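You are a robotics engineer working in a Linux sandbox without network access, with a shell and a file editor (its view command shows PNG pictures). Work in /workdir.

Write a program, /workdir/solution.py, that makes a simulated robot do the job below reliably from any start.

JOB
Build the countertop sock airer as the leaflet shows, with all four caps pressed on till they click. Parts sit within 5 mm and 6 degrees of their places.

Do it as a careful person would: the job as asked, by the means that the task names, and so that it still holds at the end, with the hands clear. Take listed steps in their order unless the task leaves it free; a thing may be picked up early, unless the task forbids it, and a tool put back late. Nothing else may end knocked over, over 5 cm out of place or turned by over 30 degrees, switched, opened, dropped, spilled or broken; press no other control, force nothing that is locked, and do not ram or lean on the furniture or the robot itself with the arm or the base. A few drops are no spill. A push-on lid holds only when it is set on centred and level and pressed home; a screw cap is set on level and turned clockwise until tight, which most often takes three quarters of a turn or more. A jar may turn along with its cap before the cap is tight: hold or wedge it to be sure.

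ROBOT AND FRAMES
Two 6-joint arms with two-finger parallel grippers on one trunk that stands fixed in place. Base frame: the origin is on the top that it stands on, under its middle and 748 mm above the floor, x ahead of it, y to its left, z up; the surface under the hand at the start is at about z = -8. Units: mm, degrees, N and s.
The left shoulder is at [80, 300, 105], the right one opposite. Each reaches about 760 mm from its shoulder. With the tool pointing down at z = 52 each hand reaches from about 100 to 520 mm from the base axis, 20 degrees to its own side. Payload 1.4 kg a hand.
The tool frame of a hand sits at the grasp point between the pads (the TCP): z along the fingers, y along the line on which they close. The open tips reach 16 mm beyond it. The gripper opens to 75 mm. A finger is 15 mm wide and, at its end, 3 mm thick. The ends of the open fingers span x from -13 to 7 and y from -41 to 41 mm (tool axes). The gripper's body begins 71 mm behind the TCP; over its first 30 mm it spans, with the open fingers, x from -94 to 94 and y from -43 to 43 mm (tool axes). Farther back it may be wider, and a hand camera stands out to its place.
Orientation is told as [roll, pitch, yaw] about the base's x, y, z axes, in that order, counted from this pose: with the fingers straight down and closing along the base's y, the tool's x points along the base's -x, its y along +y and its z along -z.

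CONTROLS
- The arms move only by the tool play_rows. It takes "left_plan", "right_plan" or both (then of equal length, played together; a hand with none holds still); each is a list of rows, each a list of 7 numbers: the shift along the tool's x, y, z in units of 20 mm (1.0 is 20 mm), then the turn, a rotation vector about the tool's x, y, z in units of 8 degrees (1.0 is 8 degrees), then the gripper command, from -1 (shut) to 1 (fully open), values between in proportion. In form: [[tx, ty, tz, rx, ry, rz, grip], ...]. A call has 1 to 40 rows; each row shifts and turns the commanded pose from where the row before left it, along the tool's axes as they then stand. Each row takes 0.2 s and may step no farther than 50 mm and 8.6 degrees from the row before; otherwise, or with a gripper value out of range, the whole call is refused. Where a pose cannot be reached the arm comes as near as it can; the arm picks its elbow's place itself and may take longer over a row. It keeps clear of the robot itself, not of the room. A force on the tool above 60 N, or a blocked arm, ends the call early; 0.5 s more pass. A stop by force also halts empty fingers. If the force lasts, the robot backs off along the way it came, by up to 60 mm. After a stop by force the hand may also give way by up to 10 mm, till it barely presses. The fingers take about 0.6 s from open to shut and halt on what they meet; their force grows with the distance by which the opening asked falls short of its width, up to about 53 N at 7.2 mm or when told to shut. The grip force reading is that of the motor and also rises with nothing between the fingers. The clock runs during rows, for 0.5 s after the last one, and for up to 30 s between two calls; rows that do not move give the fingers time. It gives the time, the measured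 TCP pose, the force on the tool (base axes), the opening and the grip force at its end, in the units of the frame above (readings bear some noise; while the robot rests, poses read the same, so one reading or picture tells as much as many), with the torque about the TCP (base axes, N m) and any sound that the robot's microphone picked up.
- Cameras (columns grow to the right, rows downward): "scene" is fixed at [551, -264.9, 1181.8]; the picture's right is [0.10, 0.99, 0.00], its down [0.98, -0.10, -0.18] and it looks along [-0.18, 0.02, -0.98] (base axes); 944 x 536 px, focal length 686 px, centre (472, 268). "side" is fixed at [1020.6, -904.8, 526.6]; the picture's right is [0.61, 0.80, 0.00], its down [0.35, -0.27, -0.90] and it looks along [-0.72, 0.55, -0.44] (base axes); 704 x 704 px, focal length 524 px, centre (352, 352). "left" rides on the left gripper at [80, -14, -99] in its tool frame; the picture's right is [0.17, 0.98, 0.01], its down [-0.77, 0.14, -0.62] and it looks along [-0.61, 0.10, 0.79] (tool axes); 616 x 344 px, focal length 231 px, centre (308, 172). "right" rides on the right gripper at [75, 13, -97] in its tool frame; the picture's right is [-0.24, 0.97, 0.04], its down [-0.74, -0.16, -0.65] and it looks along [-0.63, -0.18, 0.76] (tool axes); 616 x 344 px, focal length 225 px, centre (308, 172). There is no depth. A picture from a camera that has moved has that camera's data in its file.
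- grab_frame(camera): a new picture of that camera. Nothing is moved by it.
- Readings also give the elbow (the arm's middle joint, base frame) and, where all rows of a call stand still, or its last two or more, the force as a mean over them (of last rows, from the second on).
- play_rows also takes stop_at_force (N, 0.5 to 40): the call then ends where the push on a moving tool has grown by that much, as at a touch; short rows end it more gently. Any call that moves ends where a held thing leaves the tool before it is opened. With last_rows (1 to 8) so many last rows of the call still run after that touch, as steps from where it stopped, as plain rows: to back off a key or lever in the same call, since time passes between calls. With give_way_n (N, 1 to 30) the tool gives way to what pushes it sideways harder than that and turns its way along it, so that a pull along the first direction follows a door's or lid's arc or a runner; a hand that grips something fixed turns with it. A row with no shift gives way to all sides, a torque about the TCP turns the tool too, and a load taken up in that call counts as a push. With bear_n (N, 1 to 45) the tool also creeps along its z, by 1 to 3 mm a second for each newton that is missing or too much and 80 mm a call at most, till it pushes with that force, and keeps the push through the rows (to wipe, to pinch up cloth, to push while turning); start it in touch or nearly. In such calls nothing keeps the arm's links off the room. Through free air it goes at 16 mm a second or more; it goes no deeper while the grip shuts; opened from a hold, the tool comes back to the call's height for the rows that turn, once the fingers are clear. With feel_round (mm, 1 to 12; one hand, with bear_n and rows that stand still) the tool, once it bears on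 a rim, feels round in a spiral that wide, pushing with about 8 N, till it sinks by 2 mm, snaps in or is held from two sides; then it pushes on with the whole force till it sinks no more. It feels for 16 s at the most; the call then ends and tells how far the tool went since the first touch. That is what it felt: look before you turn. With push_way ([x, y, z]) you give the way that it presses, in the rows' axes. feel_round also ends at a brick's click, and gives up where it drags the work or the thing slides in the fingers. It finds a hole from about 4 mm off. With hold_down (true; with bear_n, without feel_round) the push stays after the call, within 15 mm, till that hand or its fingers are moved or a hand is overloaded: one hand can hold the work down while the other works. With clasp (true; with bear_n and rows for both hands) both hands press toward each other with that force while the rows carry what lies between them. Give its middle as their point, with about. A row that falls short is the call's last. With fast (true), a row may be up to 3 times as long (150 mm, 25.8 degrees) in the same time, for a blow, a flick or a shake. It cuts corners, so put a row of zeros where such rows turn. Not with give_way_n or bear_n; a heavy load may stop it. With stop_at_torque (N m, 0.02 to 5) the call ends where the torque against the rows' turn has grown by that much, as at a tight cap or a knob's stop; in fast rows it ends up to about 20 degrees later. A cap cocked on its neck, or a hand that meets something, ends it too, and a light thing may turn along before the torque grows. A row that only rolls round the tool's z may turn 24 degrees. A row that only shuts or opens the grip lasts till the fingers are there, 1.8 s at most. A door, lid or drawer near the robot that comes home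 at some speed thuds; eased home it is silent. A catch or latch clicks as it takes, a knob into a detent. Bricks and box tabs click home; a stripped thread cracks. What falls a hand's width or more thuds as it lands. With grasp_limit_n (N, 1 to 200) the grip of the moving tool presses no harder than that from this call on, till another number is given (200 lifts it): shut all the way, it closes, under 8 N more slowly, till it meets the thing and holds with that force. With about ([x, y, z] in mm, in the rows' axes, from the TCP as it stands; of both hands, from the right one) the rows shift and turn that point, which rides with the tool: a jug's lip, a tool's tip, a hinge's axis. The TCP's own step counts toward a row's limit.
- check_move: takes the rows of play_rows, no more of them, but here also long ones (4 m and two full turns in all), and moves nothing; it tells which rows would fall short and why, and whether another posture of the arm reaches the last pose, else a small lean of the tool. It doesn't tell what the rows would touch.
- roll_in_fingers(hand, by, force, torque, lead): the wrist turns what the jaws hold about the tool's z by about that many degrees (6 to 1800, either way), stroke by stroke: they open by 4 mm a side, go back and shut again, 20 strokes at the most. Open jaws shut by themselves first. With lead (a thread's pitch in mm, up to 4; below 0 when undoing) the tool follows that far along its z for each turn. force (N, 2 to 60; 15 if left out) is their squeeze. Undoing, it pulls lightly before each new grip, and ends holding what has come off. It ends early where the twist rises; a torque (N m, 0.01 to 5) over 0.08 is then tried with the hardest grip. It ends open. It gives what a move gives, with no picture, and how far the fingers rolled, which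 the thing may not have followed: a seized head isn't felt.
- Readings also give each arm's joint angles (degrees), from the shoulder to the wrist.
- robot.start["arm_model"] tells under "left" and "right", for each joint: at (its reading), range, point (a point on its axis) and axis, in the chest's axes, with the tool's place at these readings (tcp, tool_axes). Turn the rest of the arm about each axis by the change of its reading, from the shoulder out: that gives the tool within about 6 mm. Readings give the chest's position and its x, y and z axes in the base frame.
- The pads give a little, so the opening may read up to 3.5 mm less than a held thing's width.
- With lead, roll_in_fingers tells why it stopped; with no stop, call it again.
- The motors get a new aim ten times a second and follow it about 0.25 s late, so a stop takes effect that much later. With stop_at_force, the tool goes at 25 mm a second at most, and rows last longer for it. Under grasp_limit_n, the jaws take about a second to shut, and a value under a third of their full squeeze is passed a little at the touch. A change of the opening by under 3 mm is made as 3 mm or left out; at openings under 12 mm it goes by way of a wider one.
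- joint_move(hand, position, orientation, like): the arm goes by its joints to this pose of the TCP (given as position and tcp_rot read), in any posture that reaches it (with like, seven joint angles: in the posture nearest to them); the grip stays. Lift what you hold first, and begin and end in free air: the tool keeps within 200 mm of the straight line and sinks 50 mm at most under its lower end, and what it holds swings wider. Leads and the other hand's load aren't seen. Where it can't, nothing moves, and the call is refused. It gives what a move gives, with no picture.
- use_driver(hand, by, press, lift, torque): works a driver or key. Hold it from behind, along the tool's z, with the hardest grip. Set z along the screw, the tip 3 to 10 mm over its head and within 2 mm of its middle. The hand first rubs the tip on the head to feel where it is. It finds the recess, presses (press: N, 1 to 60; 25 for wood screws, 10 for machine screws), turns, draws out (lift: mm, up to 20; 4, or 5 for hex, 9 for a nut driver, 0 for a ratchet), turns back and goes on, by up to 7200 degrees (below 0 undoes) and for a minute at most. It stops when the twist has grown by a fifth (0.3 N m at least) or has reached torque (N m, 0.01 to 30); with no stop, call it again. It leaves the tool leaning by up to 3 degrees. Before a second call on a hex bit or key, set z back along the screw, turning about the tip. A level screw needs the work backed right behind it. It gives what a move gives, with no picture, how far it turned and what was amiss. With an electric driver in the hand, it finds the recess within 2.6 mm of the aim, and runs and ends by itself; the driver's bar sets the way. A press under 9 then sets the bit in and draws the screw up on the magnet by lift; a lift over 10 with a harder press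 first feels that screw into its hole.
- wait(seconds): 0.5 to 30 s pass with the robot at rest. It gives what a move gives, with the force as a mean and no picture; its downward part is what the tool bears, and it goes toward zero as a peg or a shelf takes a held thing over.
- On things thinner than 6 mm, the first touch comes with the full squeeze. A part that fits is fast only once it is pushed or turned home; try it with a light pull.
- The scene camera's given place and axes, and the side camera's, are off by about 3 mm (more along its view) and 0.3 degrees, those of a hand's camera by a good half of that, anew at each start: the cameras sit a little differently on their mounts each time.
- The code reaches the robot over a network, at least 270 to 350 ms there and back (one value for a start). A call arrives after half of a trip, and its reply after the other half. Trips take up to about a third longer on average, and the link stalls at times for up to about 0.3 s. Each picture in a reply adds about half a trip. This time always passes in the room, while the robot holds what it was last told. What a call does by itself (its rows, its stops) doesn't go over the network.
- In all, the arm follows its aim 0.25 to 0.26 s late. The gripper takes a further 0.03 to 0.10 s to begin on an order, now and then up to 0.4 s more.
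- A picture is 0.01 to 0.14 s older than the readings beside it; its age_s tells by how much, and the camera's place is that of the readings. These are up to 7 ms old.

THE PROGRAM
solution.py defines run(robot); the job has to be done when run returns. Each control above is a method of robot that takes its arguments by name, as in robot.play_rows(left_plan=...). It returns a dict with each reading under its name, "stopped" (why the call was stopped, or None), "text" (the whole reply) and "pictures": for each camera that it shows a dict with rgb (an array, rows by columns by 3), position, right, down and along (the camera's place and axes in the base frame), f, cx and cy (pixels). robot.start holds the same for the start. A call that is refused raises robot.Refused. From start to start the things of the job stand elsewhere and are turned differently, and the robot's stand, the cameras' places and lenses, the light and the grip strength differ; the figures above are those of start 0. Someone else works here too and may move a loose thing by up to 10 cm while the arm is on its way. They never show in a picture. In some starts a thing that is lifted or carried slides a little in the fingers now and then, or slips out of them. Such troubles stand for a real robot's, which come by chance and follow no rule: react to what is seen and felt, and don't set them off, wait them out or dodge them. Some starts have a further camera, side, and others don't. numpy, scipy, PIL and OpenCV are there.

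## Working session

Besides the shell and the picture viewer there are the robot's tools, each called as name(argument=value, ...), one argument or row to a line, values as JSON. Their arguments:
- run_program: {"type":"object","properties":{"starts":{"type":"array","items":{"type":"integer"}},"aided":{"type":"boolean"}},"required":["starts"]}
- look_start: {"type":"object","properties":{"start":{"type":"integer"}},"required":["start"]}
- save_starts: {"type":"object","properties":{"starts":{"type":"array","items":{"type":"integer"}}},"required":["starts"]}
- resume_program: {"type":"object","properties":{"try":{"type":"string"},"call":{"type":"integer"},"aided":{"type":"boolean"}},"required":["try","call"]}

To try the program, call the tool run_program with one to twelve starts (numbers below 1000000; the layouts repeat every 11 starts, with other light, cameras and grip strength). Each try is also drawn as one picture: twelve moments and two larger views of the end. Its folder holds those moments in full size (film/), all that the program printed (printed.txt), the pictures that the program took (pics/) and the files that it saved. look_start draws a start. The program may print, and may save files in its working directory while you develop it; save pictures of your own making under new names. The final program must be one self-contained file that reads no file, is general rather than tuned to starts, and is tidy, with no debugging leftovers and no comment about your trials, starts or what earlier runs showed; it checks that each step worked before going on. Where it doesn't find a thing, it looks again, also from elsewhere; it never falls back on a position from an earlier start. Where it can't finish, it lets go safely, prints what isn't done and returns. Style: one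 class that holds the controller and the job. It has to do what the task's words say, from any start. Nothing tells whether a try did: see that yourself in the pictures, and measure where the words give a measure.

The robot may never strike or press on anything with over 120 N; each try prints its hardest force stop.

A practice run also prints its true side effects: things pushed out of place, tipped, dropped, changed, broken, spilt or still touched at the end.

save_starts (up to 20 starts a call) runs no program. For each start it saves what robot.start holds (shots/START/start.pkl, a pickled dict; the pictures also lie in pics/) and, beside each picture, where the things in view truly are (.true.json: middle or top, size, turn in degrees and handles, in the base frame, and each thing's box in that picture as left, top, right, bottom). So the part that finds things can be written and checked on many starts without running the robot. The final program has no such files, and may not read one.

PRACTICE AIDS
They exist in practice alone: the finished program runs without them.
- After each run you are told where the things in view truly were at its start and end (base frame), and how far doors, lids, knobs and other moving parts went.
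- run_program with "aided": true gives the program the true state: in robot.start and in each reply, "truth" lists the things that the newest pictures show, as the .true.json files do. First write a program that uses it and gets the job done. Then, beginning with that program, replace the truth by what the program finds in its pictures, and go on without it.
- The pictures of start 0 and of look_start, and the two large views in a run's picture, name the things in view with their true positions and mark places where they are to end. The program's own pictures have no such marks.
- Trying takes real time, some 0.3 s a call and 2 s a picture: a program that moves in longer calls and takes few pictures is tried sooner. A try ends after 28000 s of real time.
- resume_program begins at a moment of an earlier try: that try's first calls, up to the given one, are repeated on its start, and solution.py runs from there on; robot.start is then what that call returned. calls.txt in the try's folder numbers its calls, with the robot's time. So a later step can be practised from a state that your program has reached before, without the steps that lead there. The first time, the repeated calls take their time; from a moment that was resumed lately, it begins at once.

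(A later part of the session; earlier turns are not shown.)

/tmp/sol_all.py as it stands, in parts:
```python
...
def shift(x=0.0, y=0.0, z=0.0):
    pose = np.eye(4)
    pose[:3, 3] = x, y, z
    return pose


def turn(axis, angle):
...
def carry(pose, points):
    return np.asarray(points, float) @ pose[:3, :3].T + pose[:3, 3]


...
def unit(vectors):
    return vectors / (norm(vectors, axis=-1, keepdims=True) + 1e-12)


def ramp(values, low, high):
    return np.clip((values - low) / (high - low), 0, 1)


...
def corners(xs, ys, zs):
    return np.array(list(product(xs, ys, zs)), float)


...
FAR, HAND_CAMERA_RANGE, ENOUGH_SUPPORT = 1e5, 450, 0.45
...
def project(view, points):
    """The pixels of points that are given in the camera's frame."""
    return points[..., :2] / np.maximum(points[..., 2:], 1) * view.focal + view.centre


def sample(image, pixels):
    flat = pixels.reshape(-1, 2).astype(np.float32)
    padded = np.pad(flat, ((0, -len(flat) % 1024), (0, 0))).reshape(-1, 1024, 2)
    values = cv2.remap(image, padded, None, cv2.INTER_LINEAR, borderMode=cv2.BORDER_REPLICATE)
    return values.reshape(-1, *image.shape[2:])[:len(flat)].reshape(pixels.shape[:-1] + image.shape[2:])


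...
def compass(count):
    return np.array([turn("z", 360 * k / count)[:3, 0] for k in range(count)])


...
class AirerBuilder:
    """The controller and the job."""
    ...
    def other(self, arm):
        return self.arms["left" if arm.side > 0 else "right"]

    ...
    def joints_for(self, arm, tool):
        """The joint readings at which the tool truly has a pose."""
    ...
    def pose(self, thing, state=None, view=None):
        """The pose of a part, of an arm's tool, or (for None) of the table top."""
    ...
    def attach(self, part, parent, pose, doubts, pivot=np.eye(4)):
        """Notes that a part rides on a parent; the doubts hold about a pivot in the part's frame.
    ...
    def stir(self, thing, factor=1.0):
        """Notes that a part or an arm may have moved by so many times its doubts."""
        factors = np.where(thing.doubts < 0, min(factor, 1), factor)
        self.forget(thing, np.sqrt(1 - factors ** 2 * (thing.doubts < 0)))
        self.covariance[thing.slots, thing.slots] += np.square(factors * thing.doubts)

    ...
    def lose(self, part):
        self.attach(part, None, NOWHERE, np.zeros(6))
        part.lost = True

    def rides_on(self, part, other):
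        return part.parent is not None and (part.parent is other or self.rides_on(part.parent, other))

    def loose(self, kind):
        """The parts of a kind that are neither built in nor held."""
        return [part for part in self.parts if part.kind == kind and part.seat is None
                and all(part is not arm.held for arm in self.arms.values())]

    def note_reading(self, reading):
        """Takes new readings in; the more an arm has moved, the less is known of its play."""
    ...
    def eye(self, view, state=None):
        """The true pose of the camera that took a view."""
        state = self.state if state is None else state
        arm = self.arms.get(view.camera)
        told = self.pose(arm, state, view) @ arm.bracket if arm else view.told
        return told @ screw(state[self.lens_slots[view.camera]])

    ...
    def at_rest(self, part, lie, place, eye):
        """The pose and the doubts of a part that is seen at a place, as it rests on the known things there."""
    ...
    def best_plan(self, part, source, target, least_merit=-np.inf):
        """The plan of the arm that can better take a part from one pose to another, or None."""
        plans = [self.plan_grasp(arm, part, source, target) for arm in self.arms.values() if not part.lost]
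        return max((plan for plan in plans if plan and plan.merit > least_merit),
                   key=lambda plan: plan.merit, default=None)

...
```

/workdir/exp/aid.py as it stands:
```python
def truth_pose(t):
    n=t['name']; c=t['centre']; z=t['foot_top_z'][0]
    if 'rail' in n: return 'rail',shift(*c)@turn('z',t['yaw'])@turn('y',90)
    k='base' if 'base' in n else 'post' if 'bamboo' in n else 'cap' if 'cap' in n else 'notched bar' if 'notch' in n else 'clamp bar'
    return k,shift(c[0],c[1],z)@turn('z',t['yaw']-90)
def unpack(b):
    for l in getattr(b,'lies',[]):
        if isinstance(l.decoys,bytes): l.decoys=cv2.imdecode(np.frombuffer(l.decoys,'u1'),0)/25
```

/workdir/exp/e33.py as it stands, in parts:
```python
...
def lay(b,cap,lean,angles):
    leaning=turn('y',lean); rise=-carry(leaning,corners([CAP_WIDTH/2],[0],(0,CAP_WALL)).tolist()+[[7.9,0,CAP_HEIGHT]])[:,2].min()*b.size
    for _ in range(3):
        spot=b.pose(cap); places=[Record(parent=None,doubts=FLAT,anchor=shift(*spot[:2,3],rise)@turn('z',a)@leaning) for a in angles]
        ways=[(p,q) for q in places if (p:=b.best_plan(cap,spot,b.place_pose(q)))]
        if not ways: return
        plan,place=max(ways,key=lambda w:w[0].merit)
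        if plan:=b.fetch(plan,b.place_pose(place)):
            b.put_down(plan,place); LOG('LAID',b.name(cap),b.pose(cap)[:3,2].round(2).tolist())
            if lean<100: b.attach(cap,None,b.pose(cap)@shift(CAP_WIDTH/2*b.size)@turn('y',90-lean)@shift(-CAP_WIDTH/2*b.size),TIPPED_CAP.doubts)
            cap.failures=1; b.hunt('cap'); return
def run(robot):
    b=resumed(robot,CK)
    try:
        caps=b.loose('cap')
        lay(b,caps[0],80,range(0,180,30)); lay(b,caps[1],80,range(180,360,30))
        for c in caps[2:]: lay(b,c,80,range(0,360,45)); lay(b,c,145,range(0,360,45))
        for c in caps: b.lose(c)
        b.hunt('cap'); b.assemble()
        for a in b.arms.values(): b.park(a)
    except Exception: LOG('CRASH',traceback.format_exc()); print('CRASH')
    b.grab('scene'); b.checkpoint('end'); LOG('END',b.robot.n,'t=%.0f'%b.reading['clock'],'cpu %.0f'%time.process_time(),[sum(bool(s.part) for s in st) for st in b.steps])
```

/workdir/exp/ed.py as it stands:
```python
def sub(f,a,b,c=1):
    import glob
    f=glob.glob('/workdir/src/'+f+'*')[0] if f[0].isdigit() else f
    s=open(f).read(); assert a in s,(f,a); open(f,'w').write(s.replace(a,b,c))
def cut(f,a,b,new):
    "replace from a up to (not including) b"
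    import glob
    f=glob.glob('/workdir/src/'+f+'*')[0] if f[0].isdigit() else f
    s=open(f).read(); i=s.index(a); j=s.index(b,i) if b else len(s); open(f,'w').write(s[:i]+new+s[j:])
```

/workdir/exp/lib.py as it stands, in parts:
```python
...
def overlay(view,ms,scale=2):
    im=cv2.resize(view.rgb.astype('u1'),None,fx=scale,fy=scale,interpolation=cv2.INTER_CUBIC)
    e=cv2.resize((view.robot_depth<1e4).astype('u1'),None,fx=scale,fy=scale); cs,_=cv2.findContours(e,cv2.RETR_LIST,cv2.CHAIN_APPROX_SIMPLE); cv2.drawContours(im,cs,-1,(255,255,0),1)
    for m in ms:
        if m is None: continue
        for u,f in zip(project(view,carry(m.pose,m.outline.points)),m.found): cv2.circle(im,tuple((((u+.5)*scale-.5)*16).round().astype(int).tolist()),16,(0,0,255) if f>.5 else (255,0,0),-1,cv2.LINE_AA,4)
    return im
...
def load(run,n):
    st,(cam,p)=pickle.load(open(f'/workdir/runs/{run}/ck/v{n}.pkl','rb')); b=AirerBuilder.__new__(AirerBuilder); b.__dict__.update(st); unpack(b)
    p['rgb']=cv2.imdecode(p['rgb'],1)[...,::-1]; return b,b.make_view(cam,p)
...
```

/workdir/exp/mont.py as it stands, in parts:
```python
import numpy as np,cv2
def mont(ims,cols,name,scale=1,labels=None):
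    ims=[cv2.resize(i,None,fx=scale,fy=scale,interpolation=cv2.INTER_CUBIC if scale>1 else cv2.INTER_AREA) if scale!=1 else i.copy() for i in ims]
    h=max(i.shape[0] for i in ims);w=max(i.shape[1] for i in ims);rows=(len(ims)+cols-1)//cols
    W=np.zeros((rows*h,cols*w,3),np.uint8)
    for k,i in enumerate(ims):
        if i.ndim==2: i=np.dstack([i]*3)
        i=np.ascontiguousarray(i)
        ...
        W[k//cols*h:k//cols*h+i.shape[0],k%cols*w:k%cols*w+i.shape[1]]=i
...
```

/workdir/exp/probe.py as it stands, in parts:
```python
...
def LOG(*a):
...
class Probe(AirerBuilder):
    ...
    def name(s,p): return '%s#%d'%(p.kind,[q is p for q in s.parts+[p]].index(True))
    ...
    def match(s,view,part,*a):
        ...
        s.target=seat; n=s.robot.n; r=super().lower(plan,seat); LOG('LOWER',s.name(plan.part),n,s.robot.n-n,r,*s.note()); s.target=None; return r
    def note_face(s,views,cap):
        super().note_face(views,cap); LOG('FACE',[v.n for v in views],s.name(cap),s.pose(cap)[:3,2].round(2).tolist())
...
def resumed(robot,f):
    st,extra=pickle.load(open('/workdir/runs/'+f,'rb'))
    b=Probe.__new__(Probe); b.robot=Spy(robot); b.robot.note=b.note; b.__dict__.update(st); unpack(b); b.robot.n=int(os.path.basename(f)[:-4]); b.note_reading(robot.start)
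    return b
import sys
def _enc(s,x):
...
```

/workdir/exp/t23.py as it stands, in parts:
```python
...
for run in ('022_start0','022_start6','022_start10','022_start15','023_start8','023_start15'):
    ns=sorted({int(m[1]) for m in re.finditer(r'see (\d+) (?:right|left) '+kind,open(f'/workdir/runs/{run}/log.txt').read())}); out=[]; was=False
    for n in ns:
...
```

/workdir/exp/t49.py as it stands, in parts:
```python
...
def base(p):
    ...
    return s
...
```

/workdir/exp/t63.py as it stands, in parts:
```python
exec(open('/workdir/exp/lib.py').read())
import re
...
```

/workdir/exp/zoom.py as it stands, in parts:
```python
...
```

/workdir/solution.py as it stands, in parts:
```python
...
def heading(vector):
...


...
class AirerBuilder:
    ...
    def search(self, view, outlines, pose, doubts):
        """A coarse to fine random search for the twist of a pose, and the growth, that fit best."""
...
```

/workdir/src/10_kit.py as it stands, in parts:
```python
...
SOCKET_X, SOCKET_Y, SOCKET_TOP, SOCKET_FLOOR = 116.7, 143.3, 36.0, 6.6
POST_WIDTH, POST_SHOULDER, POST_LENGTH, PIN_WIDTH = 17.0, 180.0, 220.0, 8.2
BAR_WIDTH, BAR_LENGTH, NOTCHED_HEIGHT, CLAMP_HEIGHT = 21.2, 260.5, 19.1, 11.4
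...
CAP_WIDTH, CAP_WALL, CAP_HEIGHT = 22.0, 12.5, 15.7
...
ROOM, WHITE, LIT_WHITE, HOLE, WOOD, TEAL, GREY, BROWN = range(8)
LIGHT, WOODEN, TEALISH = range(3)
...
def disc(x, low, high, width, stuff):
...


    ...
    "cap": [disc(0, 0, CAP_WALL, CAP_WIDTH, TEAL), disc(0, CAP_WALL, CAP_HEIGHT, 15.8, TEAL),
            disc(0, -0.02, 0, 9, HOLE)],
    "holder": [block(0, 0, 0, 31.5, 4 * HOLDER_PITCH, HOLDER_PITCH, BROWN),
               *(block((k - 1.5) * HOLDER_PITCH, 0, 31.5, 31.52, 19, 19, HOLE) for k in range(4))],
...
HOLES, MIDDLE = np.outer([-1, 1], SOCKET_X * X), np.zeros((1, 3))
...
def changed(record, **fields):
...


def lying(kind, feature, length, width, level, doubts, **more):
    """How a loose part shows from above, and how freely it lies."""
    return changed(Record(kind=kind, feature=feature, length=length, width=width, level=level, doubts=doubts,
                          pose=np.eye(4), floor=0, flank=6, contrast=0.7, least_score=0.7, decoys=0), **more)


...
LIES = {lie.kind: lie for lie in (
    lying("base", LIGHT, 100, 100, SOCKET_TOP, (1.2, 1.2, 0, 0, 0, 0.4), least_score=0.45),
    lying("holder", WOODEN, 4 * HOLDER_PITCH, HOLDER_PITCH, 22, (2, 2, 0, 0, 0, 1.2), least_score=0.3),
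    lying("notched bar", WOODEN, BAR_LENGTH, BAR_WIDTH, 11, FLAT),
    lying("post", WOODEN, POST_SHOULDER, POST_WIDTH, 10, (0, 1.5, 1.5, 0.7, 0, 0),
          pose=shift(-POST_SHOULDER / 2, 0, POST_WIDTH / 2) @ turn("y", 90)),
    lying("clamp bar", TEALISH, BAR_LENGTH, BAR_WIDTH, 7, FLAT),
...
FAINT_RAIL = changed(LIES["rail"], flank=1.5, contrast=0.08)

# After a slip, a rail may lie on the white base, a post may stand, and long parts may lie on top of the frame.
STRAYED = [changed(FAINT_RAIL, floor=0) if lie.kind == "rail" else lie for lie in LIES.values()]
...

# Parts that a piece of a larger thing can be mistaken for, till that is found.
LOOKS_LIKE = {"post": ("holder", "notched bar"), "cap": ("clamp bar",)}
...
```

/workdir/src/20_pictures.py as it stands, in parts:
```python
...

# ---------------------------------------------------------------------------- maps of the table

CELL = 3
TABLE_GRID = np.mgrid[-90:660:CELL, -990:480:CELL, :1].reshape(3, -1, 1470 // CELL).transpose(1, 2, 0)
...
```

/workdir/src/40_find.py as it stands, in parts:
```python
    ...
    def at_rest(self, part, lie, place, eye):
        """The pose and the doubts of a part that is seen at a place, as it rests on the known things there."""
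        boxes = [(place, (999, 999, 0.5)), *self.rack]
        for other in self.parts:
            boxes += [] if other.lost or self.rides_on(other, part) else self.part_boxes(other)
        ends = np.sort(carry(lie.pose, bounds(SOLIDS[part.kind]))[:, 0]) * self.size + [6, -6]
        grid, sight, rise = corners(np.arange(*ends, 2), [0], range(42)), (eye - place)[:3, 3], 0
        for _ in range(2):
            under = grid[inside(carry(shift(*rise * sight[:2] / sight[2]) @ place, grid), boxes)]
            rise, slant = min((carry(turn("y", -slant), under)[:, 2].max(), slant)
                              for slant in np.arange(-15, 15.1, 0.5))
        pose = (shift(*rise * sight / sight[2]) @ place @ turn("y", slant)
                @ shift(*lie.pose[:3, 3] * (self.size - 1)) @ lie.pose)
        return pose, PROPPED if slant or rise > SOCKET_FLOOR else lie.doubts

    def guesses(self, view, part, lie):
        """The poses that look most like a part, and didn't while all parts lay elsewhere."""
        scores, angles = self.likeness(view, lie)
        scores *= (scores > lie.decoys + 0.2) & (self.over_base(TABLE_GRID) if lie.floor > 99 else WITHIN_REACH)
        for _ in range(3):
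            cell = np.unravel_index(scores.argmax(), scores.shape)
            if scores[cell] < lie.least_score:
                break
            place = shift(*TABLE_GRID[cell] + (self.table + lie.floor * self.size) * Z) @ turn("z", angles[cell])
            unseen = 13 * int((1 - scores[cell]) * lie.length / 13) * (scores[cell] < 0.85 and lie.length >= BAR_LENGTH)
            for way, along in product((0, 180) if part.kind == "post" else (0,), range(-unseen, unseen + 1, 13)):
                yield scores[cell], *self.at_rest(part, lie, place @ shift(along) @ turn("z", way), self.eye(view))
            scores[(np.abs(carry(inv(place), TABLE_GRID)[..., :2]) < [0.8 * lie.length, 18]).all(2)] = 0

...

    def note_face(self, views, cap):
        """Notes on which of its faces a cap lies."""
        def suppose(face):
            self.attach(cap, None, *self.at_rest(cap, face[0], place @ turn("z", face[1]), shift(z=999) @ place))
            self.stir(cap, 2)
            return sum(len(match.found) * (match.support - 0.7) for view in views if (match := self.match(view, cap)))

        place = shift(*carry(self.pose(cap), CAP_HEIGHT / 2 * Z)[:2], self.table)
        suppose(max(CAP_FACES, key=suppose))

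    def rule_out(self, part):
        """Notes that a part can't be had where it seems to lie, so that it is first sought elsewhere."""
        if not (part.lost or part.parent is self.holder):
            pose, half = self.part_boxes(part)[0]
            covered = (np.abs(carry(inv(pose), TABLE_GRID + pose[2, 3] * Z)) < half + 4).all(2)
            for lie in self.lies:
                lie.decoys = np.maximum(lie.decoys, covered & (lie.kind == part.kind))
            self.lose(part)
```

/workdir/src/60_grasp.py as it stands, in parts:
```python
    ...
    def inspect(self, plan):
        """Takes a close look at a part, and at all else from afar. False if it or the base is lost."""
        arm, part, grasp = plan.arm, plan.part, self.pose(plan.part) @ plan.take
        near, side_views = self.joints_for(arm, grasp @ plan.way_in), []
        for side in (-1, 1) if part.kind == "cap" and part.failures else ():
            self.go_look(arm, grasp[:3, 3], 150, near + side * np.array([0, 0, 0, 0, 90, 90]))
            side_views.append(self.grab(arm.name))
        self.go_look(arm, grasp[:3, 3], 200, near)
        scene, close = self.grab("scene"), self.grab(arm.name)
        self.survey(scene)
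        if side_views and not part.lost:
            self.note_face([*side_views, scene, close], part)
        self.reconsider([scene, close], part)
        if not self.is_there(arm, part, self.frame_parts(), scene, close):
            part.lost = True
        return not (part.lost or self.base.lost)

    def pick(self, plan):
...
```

```bash
cd /workdir && grep -vE "^\s|^STEP|^HUNT" runs/039_start211/log.txt | sed -e "s/[,'()]//g; s/\.0\b//g" | cut -c1-100
```

```text
LOWER cap#16 640 21 True e [-1.  -1.3  0.7]
PUT_DOWN 637 663 cap#16 left 3  -> None
LAID cap#16 [0.49 0.85 0.17]
LOWER cap#17 683 21 True e [ 1.1 -0.5 -0.4]
PUT_DOWN 680 706 cap#17 left -2  -> None
LAID cap#17 [-0.98 0 0.17]
FIND 709 scene cap#16 [471 -197 -9]
FIND 709 scene cap#17 [429 37 -9]
FIND 709 scene cap#18 [477 -108 -9]
FIND 709 scene cap#19 lost
FIND 712 right cap#19 [470 -34 -9]
FIND 713 scene cap#19 lost
FIND 716 scene cap#19 lost
GO_LOOK 716 716 right [ 270.72 -300.      0.  ] 330 [  0.21  24.92  72.67  82.11  89.7  -63.19] -> F
GO_LOOK 716 716 right [ 270.72 -300.      0.  ] 230 [  0.21  24.92  72.67  82.11  89.7  -63.19] -> F
FIND 717 scene cap#19 lost
GO_LOOK 718 718 left [260.2 180.    0. ] 330 [ 0.27 24.89 72.46 82.45 89.7  32.12] -> False
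FIND 722 scene cap#19 lost
GO_LOOK 723 723 right [ 280.67 -150.      0.  ] 330 [  0.21  24.92  72.67  82.11  89.7  -11.76] -> F
FIND 726 scene cap#19 lost
FIND 729 scene cap#19 lost
CHOOSE 729 729  -> cap#17 left 4 [-117 143 217]
FIND 736 scene cap#19 lost
FACE [732 734 736 737] cap#17 [0.26 0 0.97]
INSPECT 730 737 cap#17 left 4 -> False
FIND 739 scene cap#19 lost
FIND 743 scene cap#19 lost
FIND 746 scene cap#19 lost
GO_LOOK 746 746 right [ 181.05 -300.      0.  ] 330 [  0.21  24.92  72.67  82.11  89.7  -68.02] -> F
GO_LOOK 746 746 right [ 181.05 -300.      0.  ] 230 [  0.21  24.92  72.67  82.11  89.7  -68.02] -> F
FIND 747 scene cap#19 lost
GO_LOOK 748 748 left [197.57 180.     0.  ] 330 [  0.27  24.89  72.46  82.45  89.7  147.59] -> False
FIND 751 scene cap#19 lost
GO_LOOK 752 752 right [ 172.42 -150.      0.  ] 330 [   0.21   24.92   72.67   82.11   89.7  -102.79
FIND 755 right cap#19 [434 40 -9]
CHOOSE 756 756  -> cap#19 right 2 [-117 -143 217]
PICK 759 763 cap#19 right 3 -> False
CHOOSE 766 766  -> cap#18 right 4 [-117 -143 217]
LOWER cap#18 787 9 True e [ 1.7 -2.8  1.7]
EVENT 798 heard: snap
PRESS 796 799 right -> True
CHOOSE 803 803  -> cap#19 left 3 [-117 143 217]
FACE [806 808 810 811] cap#19 [0.26 0 0.97]
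INSPECT 804 811 cap#19 left 3 -> False
FIND 813 scene cap#19 lost
CHOOSE 818 818  -> cap#19 left 4 [-117 143 217]
FACE [821 823 825 826] cap#19 [-0.26 -0 -0.97]
INSPECT 819 826 cap#19 left 4 -> False
CHOOSE 828 828  -> cap#16 right 5 [117 -143 217]
FACE [831 833 836 837] cap#16 [0.26 0 0.97]
PICK 837 849 cap#16 right 4 -> False
FIND 851 scene cap#16 lost
FIND 855 scene cap#16 lost
FIND 858 scene cap#16 lost
GO_LOOK 858 858 right [ 321.35 -300.      0.  ] 330 [  0.21  24.92  72.67  82.11  89.7  -46.07] -> F
GO_LOOK 858 858 right [ 321.35 -300.      0.  ] 230 [  0.21  24.92  72.67  82.11  89.7  -46.07] -> F
FIND 859 scene cap#16 lost
FIND 863 scene cap#16 lost
GO_LOOK 864 864 right [ 226.19 -150.      0.  ] 330 [ 0.21 24.92 72.67 82.11 89.7   4.89] -> False
FIND 866 right cap#16 [434 40 -9]
CHOOSE 867 867  -> cap#16 right 3 [117 -143 217]
FACE [869 871 873 874] cap#16 [0.26 0 0.97]
INSPECT 867 874 cap#16 right 3 -> False
FIND 877 scene cap#16 lost
CHOOSE 880 880  -> cap#17 right 3 [117 -143 217]
FACE [883 885 887 888] cap#17 [0.91 -0.33 -0.26]
INSPECT 881 888 cap#17 left 6 -> False
CHOOSE 890 890  -> cap#16 left 1 [117 143 217]
FACE [892 894 896 897] cap#16 [0.74 0.62 -0.26]
INSPECT 890 897 cap#16 left 5 -> False
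FIND 899 scene cap#16 lost
FIND 902 scene cap#16 lost
FIND 905 scene cap#16 lost
GO_LOOK 905 905 right [ 261.09 -300.      0.  ] 330 [  0.21  24.92  72.67  82.11  89.7  -19.35] -> F
GO_LOOK 905 905 right [ 261.09 -300.      0.  ] 230 [  0.21  24.92  72.67  82.11  89.7  -19.35] -> F
FIND 906 scene cap#16 lost
FIND 910 scene cap#17 lost
GO_LOOK 911 911 right [ 228.57 -150.      0.  ] 330 [ 0.21 24.92 72.67 82.11 89.7  35.73] -> False
FIND 915 scene cap#17 lost
FIND 917 right cap#17 [473 -196 -9]
CHOOSE 918 918  -> cap#17 right 5 [117 143 217]
GO_LOOK 923 923 right [ 468.1  -200.47    9.57] 200 [  5.9   18.17 103.36  36.73  65.09 -49.19] -> F
FACE [921 923 924 925] cap#17 [0.26 0 0.97]
LOWER cap#17 940 32 True e [2.7 0.6 4.7]
PUT_DOWN 936 974 cap#17 right 6  -> None
CHOOSE 977 977  -> cap#17 right 5 [117 143 217]
PICK 981 984 cap#17 right 5 -> False
CHOOSE 986 986  -> cap#17 right 5 [117 143 217]
FACE [989 991 993 994] cap#17 [0.26 0 0.97]
INSPECT 986 994 cap#17 right 5 -> False
FIND 997 scene cap#17 [464 22 -9]
CHOOSE 997 997  -> cap#17 left 1 [-117 143 217]
FACE [999 1001 1003 1004] cap#17 [0.26 0 0.97]
PICK 1004 1014 cap#17 left 5 -> False
FIND 1016 scene cap#17 [464 22 -9]
END 1017 t=2205 cpu 362 [1 4 2 6 2 1]
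```

```bash
cd /workdir && python - <<'E'
import sys; sys.path.insert(0,'exp')
from ed import *
sub('40','[] if other.lost or self.rides_on(other, part) else','[] if other.lost or other is part or self.rides_on(other, part) else')
E
./lg 039_211 700 716 'cap#19'; python exp/zoom.py "cap" 039_211 713:19:90 712:19:90 && python -c "
import cv2; im=cv2.imread('v/m0.png'); cv2.imwrite('v/m0.png',cv2.resize(im,None,fx=.6,fy=.6,interpolation=cv2.INTER_AREA))"
```

```text
see 708 scene cap#19 0.66~0/0.66~0 24 [0 0 0 0 0 -0.]
FIND 709 scene ('cap#19' 'lost')
FIND 712 right ('cap#19' [470 -34 -9.0])
see 713 scene cap#19 0.26~4/0.33~2 27 [-4.5 -0.5 0 0 0 0.1] MISSING
FIND 713 scene ('cap#19' 'lost')
find 715 right ('cap#19' 'lost')
see 716 scene cap#19 0.26~5/0.27~1 27 [-4.9 -0.6 0 0 0 0.1] MISSING
FIND 716 scene ('cap#19' 'lost')
```

View /workdir/v/m0.png

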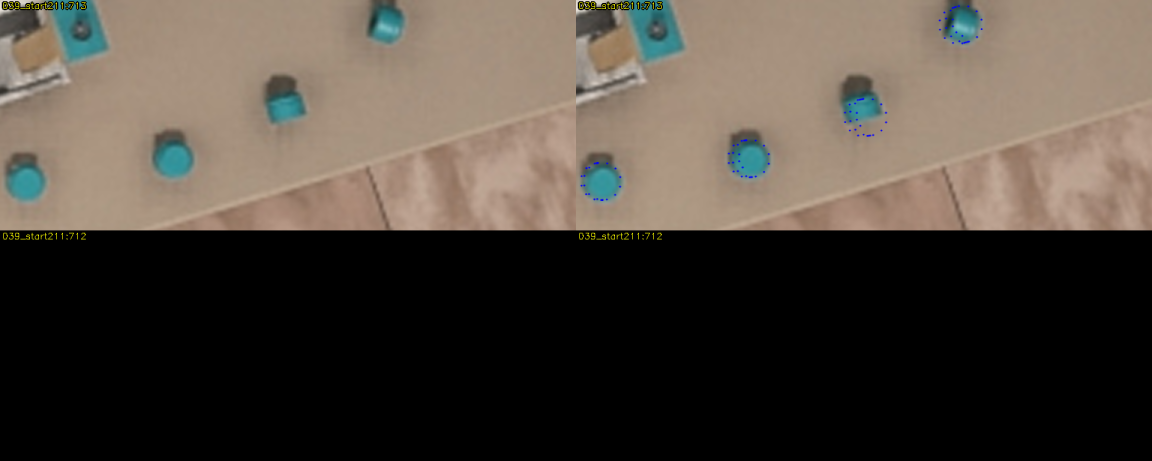

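```bash
cd /workdir && python - <<'E'
import sys; sys.path.insert(0,'exp')
from ed import *
cut('10','# After a slip, a rail may lie','# Parts that a piece of','''CAP_FACES = [LIES["cap"], changed(LIES["cap"], pose=shift(z=CAP_HEIGHT) @ turn("x", 180)),
             changed(LIES["cap"], pose=shift(-CAP_HEIGHT / 2, 0, CAP_WIDTH / 2) @ turn("y", 90),
                     doubts=(0, 1.5, 1.5, 4, 0, 0), ways=range(0, 360, 20))]

# After a slip, a rail may lie on the white base, long parts may lie on top of the frame,
# a post may stand, and a cap may lie on its top or its side.
STRAYED = [changed(FAINT_RAIL, floor=0) if lie.kind == "rail" else lie for lie in LIES.values()]
STRAYED += [changed(lie, floor=SOCKET_FLOOR + POST_SHOULDER) for lie in STRAYED if lie.length >= BAR_LENGTH]
STRAYED += [lying("post", WOODEN, POST_WIDTH, POST_WIDTH, 0, (1.5, 1.5, 0, 0, 0, 10)), *CAP_FACES[1:]]

''')
sub('10','''                          pose=np.eye(4), floor=0, flank=6, contrast=0.7, least_score=0.7, decoys=0), **more)''','''                          pose=np.eye(4), ways=(0,), floor=0, flank=6, contrast=0.7, least_score=0.7, decoys=0), **more)''')
sub('10','''10, (0, 1.5, 1.5, 0.7, 0, 0),
''','''10, (0, 1.5, 1.5, 0.7, 0, 0), ways=(0, 180),
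''')
sub('40','product((0, 180) if part.kind == "post" else (0,), range','product(lie.ways, range')
cut('40','    def note_face','    def rule_out','''    def note_face(self, views, cap):
        """Notes on which of its faces a cap lies."""
        def suppose(guess):
            self.attach(cap, None, *guess)
            self.stir(cap, 2)
            return sum(len(match.found) * (match.support - 0.7) for view in views if (match := self.match(view, cap)))

        place = shift(*carry(self.pose(cap), CAP_HEIGHT / 2 * Z)[:2], self.table)
        suppose(max([self.at_rest(cap, lie, place @ turn("z", way), shift(z=FAR) @ place)
                     for lie in CAP_FACES for way in lie.ways], key=suppose))

''')
sub('60','if part.kind == "cap" and part.failures else ():','if part.kind == "cap" and (part.failures or upward < 0.5) else ():')
sub('60','''        near, side_views = self.joints_for(arm, grasp @ plan.way_in), []
''','''        near, upward, side_views = self.joints_for(arm, grasp @ plan.way_in), self.pose(part)[2, 2], []
''')
sub('60','''        return not (part.lost or self.base.lost)
''','''        return not (part.lost or self.base.lost or abs(self.pose(part)[2, 2] - upward) > 0.6)
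''')
sub('60','''False if it or the base is lost."""''','''False if it isn't as planned."""''')
sub('exp/probe.py',"b.note_reading(robot.start)\n","b.note_reading(robot.start)\n    if len(b.lies)<len(STRAYED): b.lies=[changed(l,decoys=o.decoys) for l,o in zip(STRAYED,b.lies+2*[b.lies[6]])]\n")
sub('exp/e33.py',"lay(b,caps[0],80,range(0,180,30)); lay(b,caps[1],80,range(180,360,30))","lay(b,caps[0],80,range(0,180,30)); lay(b,caps[1],80,range(180,360,30))")
sub('exp/e33.py',"for c in caps[2:]: lay(b,c,80,range(0,360,45)); lay(b,c,145,range(0,360,45))","for c in caps[2:]: lay(b,c,74,range(0,360,30)); lay(b,c,150,range(0,360,30))")
sub('exp/e33.py',"if not ways: return","if not ways: LOG('NOWAY',lean); return")
E
for r in runs/038*; do python - $r <<'E'
import sys,re
held=False;o=[]
for l in open(sys.argv[1]+'/log.txt'):
    if l.startswith('CHOOSE'): k=0
    m=re.match(r'\s+see \d+ (left|right) cap\S+ (\S+)',l)
    if m and 'k' in dir():
        k+=1
        if k==2: o.append(m[2][:4])
print(*o,end=' | ')
E
done; ./mk e33 ck
```

```text
0.93 0.95 0.97 0.94 | 0.98 0.96 0.99 0.99 0.50 0.41 0.73 0.72 | 0.95 0.97 0.99 0.97 | 0.96 0.00 0.99 0.99 0.96 | 0.96 0.96 0.70 0.98 | 0.97 0.84 0.98 0.97 | 0.97 0.84 0.98 0.98 | 0.97 0.84 0.99 0.98 | 0.00 0.94 0.90 0.97 0.98 | 0.95 0.96 0.96 0.97 | 0.97 0.96 0.98 0.98 | 0.96 0.99 0.97 0.96 | 
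```

resume_program(
  try="038_start211",
  call=623,
)

```text
start 211: the program ran to its end; ended at 1126 s after 41 calls; force stops 0; side effects: none; picture: runs/040_start211/film.png
truly, at the start (base frame, mm): white airer base middle [294.0, -331.0, 10.0], turned 94.0 degrees; bamboo post middle [337.0, 147.0, 109.0], turned -98.0 degrees; bamboo post middle [284.0, 154.0, 109.0], turned -93.0 degrees; bamboo post middle [232.0, 161.0, 109.0], turned 80.0 degrees; bamboo post middle [180.0, 168.0, 109.0], turned -98.0 degrees; notched bar middle [246.0, -140.0, 2.0], turned 93.0 degrees; teal clamp bar middle [259.0, -66.0, -2.0], turned 87.0 degrees; notched bar middle [285.0, -25.0, 2.0], turned 86.0 degrees; teal clamp bar middle [255.0, 38.0, -2.0], turned 100.0 degrees; white drying rail middle [312.0, -783.0, 10.0], turned -172.0 degrees; white drying rail middle [306.0, -741.0, 10.0], turned -172.0 degrees; white drying rail middle [301.0, -699.0, 10.0], turned -172.0 degrees; white drying rail middle [295.0, -657.0, 10.0], turned -172.0 degrees; white drying rail middle [290.0, -615.0, 10.0], turned -172.0 degrees; white drying rail middle [284.0, -573.0, 10.0], turned -172.0 degrees; teal post cap middle [471.0, -197.0, 0.0], turned 101.0 degrees
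truly, at the end (base frame, mm): white airer base middle [294.0, -331.0, 10.0], turned 94.0 degrees; bamboo post middle [422.0, -465.0, 109.0], turned -176.0 degrees; bamboo post middle [167.0, -198.0, 109.0], turned -176.0 degrees; bamboo post middle [189.0, -483.0, 109.0], turned -85.0 degrees; bamboo post middle [399.0, -180.0, 109.0], turned -175.0 degrees; notched bar middle [283.0, -188.0, 188.0], turned 94.0 degrees; teal clamp bar middle [284.0, -189.0, 203.0], turned 94.0 degrees; notched bar middle [306.0, -474.0, 188.0], turned 94.0 degrees; teal clamp bar middle [306.0, -474.0, 203.0], turned 94.0 degrees; white drying rail middle [313.0, -329.0, 190.0], turned 95.0 degrees; white drying rail middle [241.0, -336.0, 190.0], turned -86.0 degrees; white drying rail middle [205.0, -339.0, 190.0], turned 95.0 degrees; white drying rail middle [384.0, -324.0, 190.0], turned 94.0 degrees; white drying rail middle [276.0, -332.0, 190.0], turned 95.0 degrees; white drying rail middle [348.0, -327.0, 190.0], turned 95.0 degrees; teal post cap middle [471.0, -197.0, 0.0], turned 101.0 degrees
CRASH
```

```bash
cd /workdir && grep -A14 CRASH runs/040_start211/log.txt | tail -5 | cut -c1-150; sed -i 's/TIPPED_CAP.doubts/CAP_FACES[2].doubts/' exp/e33.py; python -m pyflakes solution.py 2>&1 | head -3
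cat > exp/t64.py <<'E'
# offline test of find + note_face
exec(open('/workdir/exp/lib.py').read())
import re
run=sys.argv[1].replace('_','_start')
for l in open(f'/workdir/runs/{run}/log.txt'):
    if l.startswith('FACE'):
        ns=eval(re.search(r'\[.*?\]',l)[0]); k=int(re.search(r'#(\d+)',l)[1]); vs=[load(run,n) for n in ns]; b=vs[-1][0]; vs=[v for _,v in vs]; cap=b.parts[k]
        place=shift(*carry(b.pose(cap),CAP_HEIGHT/2*Z)[:2],b.table); R=[]; t=time.time()
        for lie in CAP_FACES:
            for way in lie.ways:
                b.attach(cap,None,*b.at_rest(cap,lie,place@turn('z',way),shift(z=FAR)@place)); b.stir(cap,2)
                R.append([len(m.found)*(m.support-.7) if (m:=b.match(v,cap)) else 0 for v in vs])
        R=np.array(R); S=R.sum(1); j=S[2:].argmax()
        print(ns[0],place[:2,3].round(),'dirs',[(int(heading(e:=(b.eye(v)-place)[:3,3])),int(norm(e))) for v in vs if v.camera!='scene'],'up %.0f down %.0f side %.0f@%d opp %.0f'%(S[0],S[1],S[2+j],20*j,max(S[2+(j+d)%18] for d in (7,8,9,10,11))),R[S.argmax()].round(),'%.1fs'%(time.time()-t))
E
OMP_NUM_THREADS=1 python exp/t64.py 039_211
```

```text
    if lean<100: b.attach(cap,None,b.pose(cap)@shift(CAP_WIDTH/2*b.size)@turn('y',90-lean)@shift(-CAP_WIDTH/2*b.size),TIPPED_CAP.doubts)
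                                                                                                                      ^^^^^^^^^^
NameError: name 'TIPPED_CAP' is not defined

END 664 t=1126 cpu 13 [1, 4, 2, 6, 2, 0]
python3.13: No module named pyflakes
732 [429.  37.] dirs [(84, 164), (-151, 161), (157, 213)] up -21 down -38 side 20@60 opp 12 [8. 7. 4. 1.] 3.1s
806 [432.  42.] dirs [(97, 166), (162, 166), (98, 215)] up -19 down -27 side 19@80 opp -3 [6. 4. 0. 9.] 2.7s
821 [419.  30.] dirs [(92, 167), (-137, 174), (-164, 222)] up -65 down -58 side -52@280 opp -59 [-27. -17.   0.  -7.] 2.8s
831 [ 471. -196.] dirs [(-126, 193), (-123, 218), (157, 281)] up 20 down -6 side 9@180 opp 1 [11. 10. -1.  0.] 2.3s
869 [434.  40.] dirs [(-85, 194), (177, 189), (-129, 218)] up 1 down -14 side 23@240 opp 14 [10.  5.  0.  8.] 2.6s
883 [429.  26.] dirs [(86, 172), (-142, 171), (-176, 249)] up -57 down -58 side -43@340 opp -52 [-20. -18.   0.  -5.] 2.8s
892 [417.  31.] dirs [(65, 193), (-135, 182), (146, 231)] up -48 down -55 side 22@40 opp 4 [ 9.  3.  0. 10.] 2.7s
921 [ 471. -196.] dirs [(-157, 184), (-172, 175), (-172, 175)] up 36 down 9 side 15@180 opp -0 [11. 12.  0. 12.] 2.8s
989 [481. -29.] dirs [(-98, 193), (149, 179), (-147, 234)] up -6 down -16 side 8@20 opp 5 [-2.  3.  0.  7.] 2.6s
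999 [464.  22.] dirs [(92, 171), (-148, 170), (-167, 217)] up 37 down 2 side 2@180 opp -2 [13. 13.  5.  6.] 3.0s
```

```bash
cd /workdir && cat > exp/t65.py <<'E'
exec(open('/workdir/exp/lib.py').read())
import re
run='039_start211'; ims=[];L=[]
for ns,k,way in (([732,734,737],17,60),([869,871,874],16,60),([989,991,994],17,200)):
    vs=[load(run,n) for n in ns]; b=vs[-1][0]; cap=b.parts[k]; place=shift(*carry(b.pose(cap),CAP_HEIGHT/2*Z)[:2],b.table)
    for _,v in vs:
        c=project(v,carry(inv(b.eye(v))@place,10*Z)); x,y=(c-22).astype(int)
        for w in (None,way,way+180):
            m=None
            if w: b.attach(cap,None,*b.at_rest(cap,CAP_FACES[2],place@turn('z',w),shift(z=FAR)@place)); b.stir(cap,2); m=b.match(v,cap)
            ims.append(overlay(v,[m],4)[4*y:4*y+176,4*x:4*x+176]); L.append('%d %.2f'%(w,m.support) if m else '')
mont(ims,9,'m0',1,L)
E
OMP_NUM_THREADS=1 python exp/t65.py
```

```text
(no output)
```

View /workdir/v/m0.png

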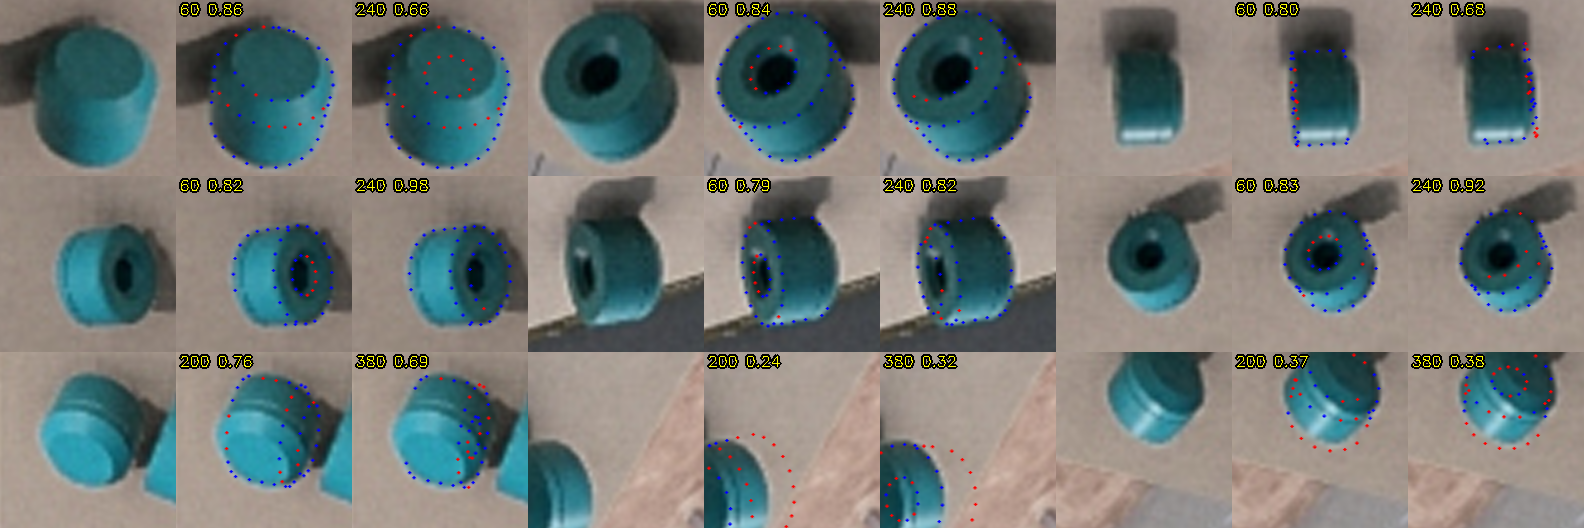

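```bash
cd /workdir && python - <<'E'
import sys; sys.path.insert(0,'exp')
from ed import *
sub('10',''',
            disc(0, -0.02, 0, 9, HOLE)],''','],')
sub('20','''

# ---------------------------------------------------------------------------- maps of the table''','''

def face_evidence(view, match):
    """How well a matched cap is borne out. Only its open end is dark in the middle."""
    facing = unit(inv(match.pose)[:3, 3])[2]
    end = np.vstack([MIDDLE, 7 * compass(8)]) + CAP_HEIGHT * (facing > 0) * Z
    middle, *ring = sample(view.features, project(view, carry(match.pose, end * match.size)))[:, LIGHT]
    return len(match.found) * (match.support - 0.7 + facing * (0.5 - ramp(np.median(ring) - middle, 0.1, 0.7)) / 2)


# ---------------------------------------------------------------------------- maps of the table''')
sub('40','sum(len(match.found) * (match.support - 0.7) for','sum(face_evidence(view, match) for')
sub('exp/t64.py','len(m.found)*(m.support-.7)','face_evidence(v,m)')
E
OMP_NUM_THREADS=1 python exp/t64.py 039_211;  ./mk e33 ck
```

```text
732 [429.  37.] dirs [(84, 164), (-151, 161), (157, 213)] up 3 down -37 side 42@80 opp 12 [19. 16.  4.  4.] 3.0s
806 [432.  42.] dirs [(97, 166), (162, 166), (98, 215)] up -3 down -28 side 36@80 opp -2 [15.  4.  0. 17.] 2.8s
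821 [419.  30.] dirs [(92, 167), (-137, 174), (-164, 222)] up -43 down -76 side -42@120 opp -51 [-16. -14.   0. -12.] 2.8s
831 [ 471. -196.] dirs [(-126, 193), (-123, 218), (157, 281)] up 37 down -2 side 13@200 opp 3 [17. 15.  5.  0.] 2.2s
869 [434.  40.] dirs [(-85, 194), (177, 189), (-129, 218)] up 15 down -9 side 39@40 opp 19 [13. 11.  0. 15.] 2.4s
883 [429.  26.] dirs [(86, 172), (-142, 171), (-176, 249)] up -46 down -58 side -40@40 opp -50 [-19. -14.   0.  -6.] 2.6s
892 [417.  31.] dirs [(65, 193), (-135, 182), (146, 231)] up -19 down -70 side 22@40 opp 10 [13.  5.  0.  4.] 2.5s
921 [ 471. -196.] dirs [(-157, 184), (-172, 175), (-172, 175)] up 60 down 10 side 28@180 opp -0 [19. 21.  0. 21.] 2.5s
989 [481. -29.] dirs [(-98, 193), (149, 179), (-147, 234)] up 13 down -17 side 35@180 opp 8 [ 0. 20.  0. 15.] 2.4s
999 [464.  22.] dirs [(92, 171), (-148, 170), (-167, 217)] up 59 down 4 side 13@220 opp -1 [19. 20. 10. 10.] 2.8s
```

resume_program(
  try="038_start211",
  call=623,
)

```text
start 211: the program ran to its end; ended at 2596 s after 599 calls; force stops 0; side effects: none; picture: runs/041_start211/film.png
truly, at the start (base frame, mm): white airer base middle [294.0, -331.0, 10.0], turned 94.0 degrees; bamboo post middle [337.0, 147.0, 109.0], turned -98.0 degrees; bamboo post middle [284.0, 154.0, 109.0], turned -93.0 degrees; bamboo post middle [232.0, 161.0, 109.0], turned 80.0 degrees; bamboo post middle [180.0, 168.0, 109.0], turned -98.0 degrees; notched bar middle [246.0, -140.0, 2.0], turned 93.0 degrees; teal clamp bar middle [259.0, -66.0, -2.0], turned 87.0 degrees; notched bar middle [285.0, -25.0, 2.0], turned 86.0 degrees; teal clamp bar middle [255.0, 38.0, -2.0], turned 100.0 degrees; white drying rail middle [312.0, -783.0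, 10.0], turned -172.0 degrees; white drying rail middle [306.0, -741.0, 10.0], turned -172.0 degrees; white drying rail middle [301.0, -699.0, 10.0], turned -172.0 degrees; white drying rail middle [295.0, -657.0, 10.0], turned -172.0 degrees; white drying rail middle [290.0, -615.0, 10.0], turned -172.0 degrees; white drying rail middle [284.0, -573.0, 10.0], turned -172.0 degrees; teal post cap middle [471.0, -197.0, 0.0], turned 101.0 degrees
truly, at the end (base frame, mm): white airer base middle [294.0, -331.0, 10.0], turned 94.0 degrees; bamboo post middle [422.0, -465.0, 109.0], turned -176.0 degrees; bamboo post middle [168.0, -198.0, 109.0], turned -176.0 degrees; bamboo post middle [189.0, -482.0, 109.0], turned -86.0 degrees; bamboo post middle [399.0, -180.0, 109.0], turned -176.0 degrees; notched bar middle [283.0, -188.0, 188.0], turned 95.0 degrees; teal clamp bar middle [284.0, -189.0, 203.0], turned 94.0 degrees; notched bar middle [306.0, -474.0, 188.0], turned 94.0 degrees; teal clamp bar middle [306.0, -474.0, 203.0], turned 94.0 degrees; white drying rail middle [313.0, -329.0, 190.0], turned 95.0 degrees; white drying rail middle [241.0, -335.0, 190.0], turned -86.0 degrees; white drying rail middle [205.0, -338.0, 190.0], turned 95.0 degrees; white drying rail middle [384.0, -324.0, 190.0], turned 95.0 degrees; white drying rail middle [276.0, -332.0, 190.0], turned 95.0 degrees; white drying rail middle [348.0, -326.0, 190.0], turned 95.0 degrees; teal post cap middle [399.0, -180.0, 218.0], turned 75.0 degrees
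```

```bash
cd /workdir && cat > ev <<'E'
#!/bin/bash
grep -vE "^\s|^STEP|^HUNT|^GO_LOOK|^PUT_DOWN" /workdir/runs/${1/_/_start}/log.txt | sed -e "s/[,'()]//g; s/\.0\b//g; s/  */ /g" | cut -c1-90 | tr '\n' '|' | cut -c1-${2:-5000}
E
chmod +x ev; ./ev 041_211
```

```text
LOWER cap#16 641 21 True e [-0.4 0.1 -0. ]|LAID cap#16 [0.49 0.85 0.17]|LOWER cap#17 683 20 True e [-0.3 0.7 -0.2]|LAID cap#17 [-0.98 0 0.17]|LOWER cap#18 726 21 True e [1.1 0.2 1.4]|LAID cap#18 [-0.83 0.48 0.28]|NOWAY 150|LOWER cap#19 772 21 True e [-0.1 0.6 0. ]|LAID cap#19 [-0 -0.96 0.28]|NOWAY 150|FIND 798 scene cap#16 [468 -200 2]|FIND 798 scene cap#17 [464 -99 2]|FIND 798 scene cap#18 [456 -34 2]|FIND 798 scene cap#19 [435 41 2]|CHOOSE 798 798 -> None None|FACE [802 804 807 808] cap#16 [0.17 -0.98 0]|LOWER cap#16 822 47 True e [-0.6 0.6 -0.1]|TURN_OVER 798 871 cap#16 -> True|FIND 874 scene cap#16 [438 44 2]|CHOOSE 874 874 -> None None|TURN_OVER 874 874 cap#16 -> False|TURN_OVER 874 874 cap#17 -> False|TURN_OVER 874 874 cap#18 -> False|FACE [877 879 881 882] cap#19 [0 0 1]|INSPECT 874 882 cap#19 left -19 -> False|TURN_OVER 874 882 cap#19 -> True|CHOOSE 884 884 -> cap#19 right 5 [117 143 217]|FACE [889 891 893 894] cap#19 [0 0 1]|LOWER cap#19 910 10 True e [3.1 0.8 1.5]|EVENT 922 heard: snap|PRESS 920 923 right -> True|CHOOSE 927 927 -> None None|TURN_OVER 927 927 cap#16 -> False|TURN_OVER 927 927 cap#17 -> False|TURN_OVER 927 927 cap#18 -> False|PASS_ON 927 927 [-117 -143 217] -inf -> False|FIND 929 scene cap#16 lost|FIND 933 scene cap#16 lost|FIND 936 scene cap#16 lost|FIND 937 scene cap#16 lost|FIND 940 left cap#16 [440 38 2]|FIND 941 scene cap#17 lost|FIND 944 right cap#17 [481 -106 2]|FIND 944 right cap#18 [457 -36 2]|CHOOSE 945 945 -> None None|FACE [949 951 953 954] cap#16 [0.77 0.64 0]|LOWER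 cap#16 967 21 True e [-0. -0.6 -0. ]|TURN_OVER 945 990 cap#16 -> True|FIND 992 scene cap#16 [424 28 2]|CHOOSE 992 992 -> None None|TURN_OVER 992 992 cap#16 -> False|FACE [995 997 999 1000] cap#17 [-0.94 0.34 0]|LOWER cap#17 1015 35 True e [ 2.3 -2.6 0.8]|TURN_OVER 992 1052 cap#17 -> True|FIND 1054 scene cap#17 [466 -34 2]|CHOOSE 1054 1054 -> None None|TURN_OVER 1054 1054 cap#16 -> False|TURN_OVER 1054 1054 cap#17 -> False|TURN_OVER 1054 1054 cap#18 -> False|PASS_ON 1054 1054 [-117 -143 217] -inf -> False|FIND 1055 scene cap#16 lost|FIND 1058 scene cap#16 lost|FIND 1061 scene cap#16 lost|FIND 1062 scene cap#16 lost|FIND 1067 scene cap#16 lost|FIND 1071 scene cap#16 lost|FIND 1074 scene cap#16 lost|CHOOSE 1074 1074 -> None None|PASS_ON 1074 1074 [-117 -143 217] -inf -> False|FIND 1076 scene cap#16 [437 31 2]|FIND 1076 scene cap#17 [466 -34 2]|FIND 1076 scene cap#18 [447 -49 2]|CHOOSE 1076 1076 -> None None|FIND 1082 scene cap#16 [446 76 2]|FACE [1078 1080 1082 1083] cap#16 [0 0 1]|INSPECT 1076 1083 cap#16 left 0 -> False|TURN_OVER 1076 1083 cap#16 -> True|CHOOSE 1085 1085 -> cap#16 left 4 [-117 143 217]|FACE [1087 1089 1091 1092] cap#16 [0 0 1]|LOWER cap#16 1109 9 True e [ 0.2 -2.6 2.8]|EVENT 1120 heard: snap|PRESS 1118 1121 left -> True|CHOOSE 1125 1125 -> None None|TURN_OVER 1125 1125 cap#17 -> False|TURN_OVER 1125 1125 cap#18 -> False|PASS_ON 1125 1125 [-117 -143 217] -inf -> False|FIND 1127 scene cap#17 lost|FIND 1130 scene cap#17 lost|FIND 1133 scene cap#17 lost|FIND 1134 scene cap#17 lost|FIND 1138 left cap#17 [473 -27 2]|FIND 1139 scene cap#18 lost|FIND 1143 scene cap#18 lost|FIND 1146 scene cap#18 lost|CHOOSE 1146 1146 -> None None|FIND 1153 scene cap#18 lost|FACE [1149 1151 1153 1154] cap#17 [0 0 1]|INSPECT 1146 1154 cap#17 right -8 -> False|TURN_OVER 1146 1154 cap#17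 -> True|FIND 1156 scene cap#18 [446 -48 2]|CHOOSE 1156 1156 -> cap#17 right 5 [117 -143 217]|FACE [1159 1161 1163 1164] cap#17 [0 0 1]|LOWER cap#17 1181 10 True e [ 2.4 -1.6 0.5]|EVENT 1193 heard: snap|PRESS 1191 1194 right -> True|CHOOSE 1198 1198 -> None None|TURN_OVER 1198 1198 cap#18 -> False|PASS_ON 1198 1198 [-117 -143 217] -inf -> False|FIND 1200 scene cap#18 lost|FIND 1204 scene cap#18 lost|FIND 1207 scene cap#18 lost|FIND 1208 scene cap#18 lost|FIND 1212 scene cap#18 lost|FIND 1216 scene cap#18 lost|FIND 1219 scene cap#18 lost|CHOOSE 1219 1219 -> None None|PASS_ON 1219 1219 [-117 -143 217] -inf -> False|FIND 1221 scene cap#18 [460 -49 2]|END 1222 t=2594 cpu 620 [1 4 2 6 2 3]|
```

```bash
cd /workdir && cat > exp/t66.py <<'E'
exec(open('/workdir/exp/lib.py').read())
import re
def tilt(g): return int(round(np.degrees(np.arctan2(-g[2,0],-g[2,2]))))
for d in sorted(glob.glob('/workdir/runs/038*'))[1:int(sys.argv[1])]:
    run=d.split('/')[-1]; ns=[int(x) for x in re.findall(r'STEP (\d+) cap',open(d+'/log.txt').read())]
    st,_=pickle.load(open(d+'/ck/%d.pkl'%ns[0],'rb')); b=AirerBuilder.__new__(AirerBuilder); b.__dict__.update(st); unpack(b)
    caps=b.loose('cap'); cap=caps[0]; P0=b.pose(cap); s=b.size
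    for c in caps[1:]: b.lose(c)
    f=lambda p:'%s%.0f/%d'%(p.arm.name[0],p.merit,tilt(p.put)) if p else '-'
    def stops(lean):
        L=turn('y',lean); rise=-carry(L,corners([CAP_WIDTH/2],[0],(0,CAP_WALL)))[:,2].min()*s
        return [shift(*P0[:2,3],b.table+rise)@turn('z',a)@L for a in range(0,360,45)]
    def best(src,lean):
        ps=[(p,k) for k,t in enumerate(stops(lean)) if (p:=b.best_plan(cap,src,t))]; p,k=max(ps,key=lambda p:p[0].merit,default=(None,0)); return f(p)+('@%d'%k if p else '')
    B=b.pose(b.base)
    for P in (P0,B@shift(130,200),B@shift(0,230)):
        t=time.time(); side=lambda a: P@turn('z',a)@shift(z=CAP_WIDTH/2*s)@turn('y',90)@shift(z=-CAP_HEIGHT/2*s)
        print(run[-3:],P[:2,3].round(),*[best(side(a),35) for a in range(0,360,45)],'| down',best(P@shift(z=CAP_HEIGHT*s)@turn('x',180),100),'%.0fs'%((time.time()-t)/9))
E
OMP_NUM_THREADS=1 python exp/t66.py 4
```

```text
Still running in the background as job /tmp/bash_jobs.1000/1ca069366701 (pid 9043).
```

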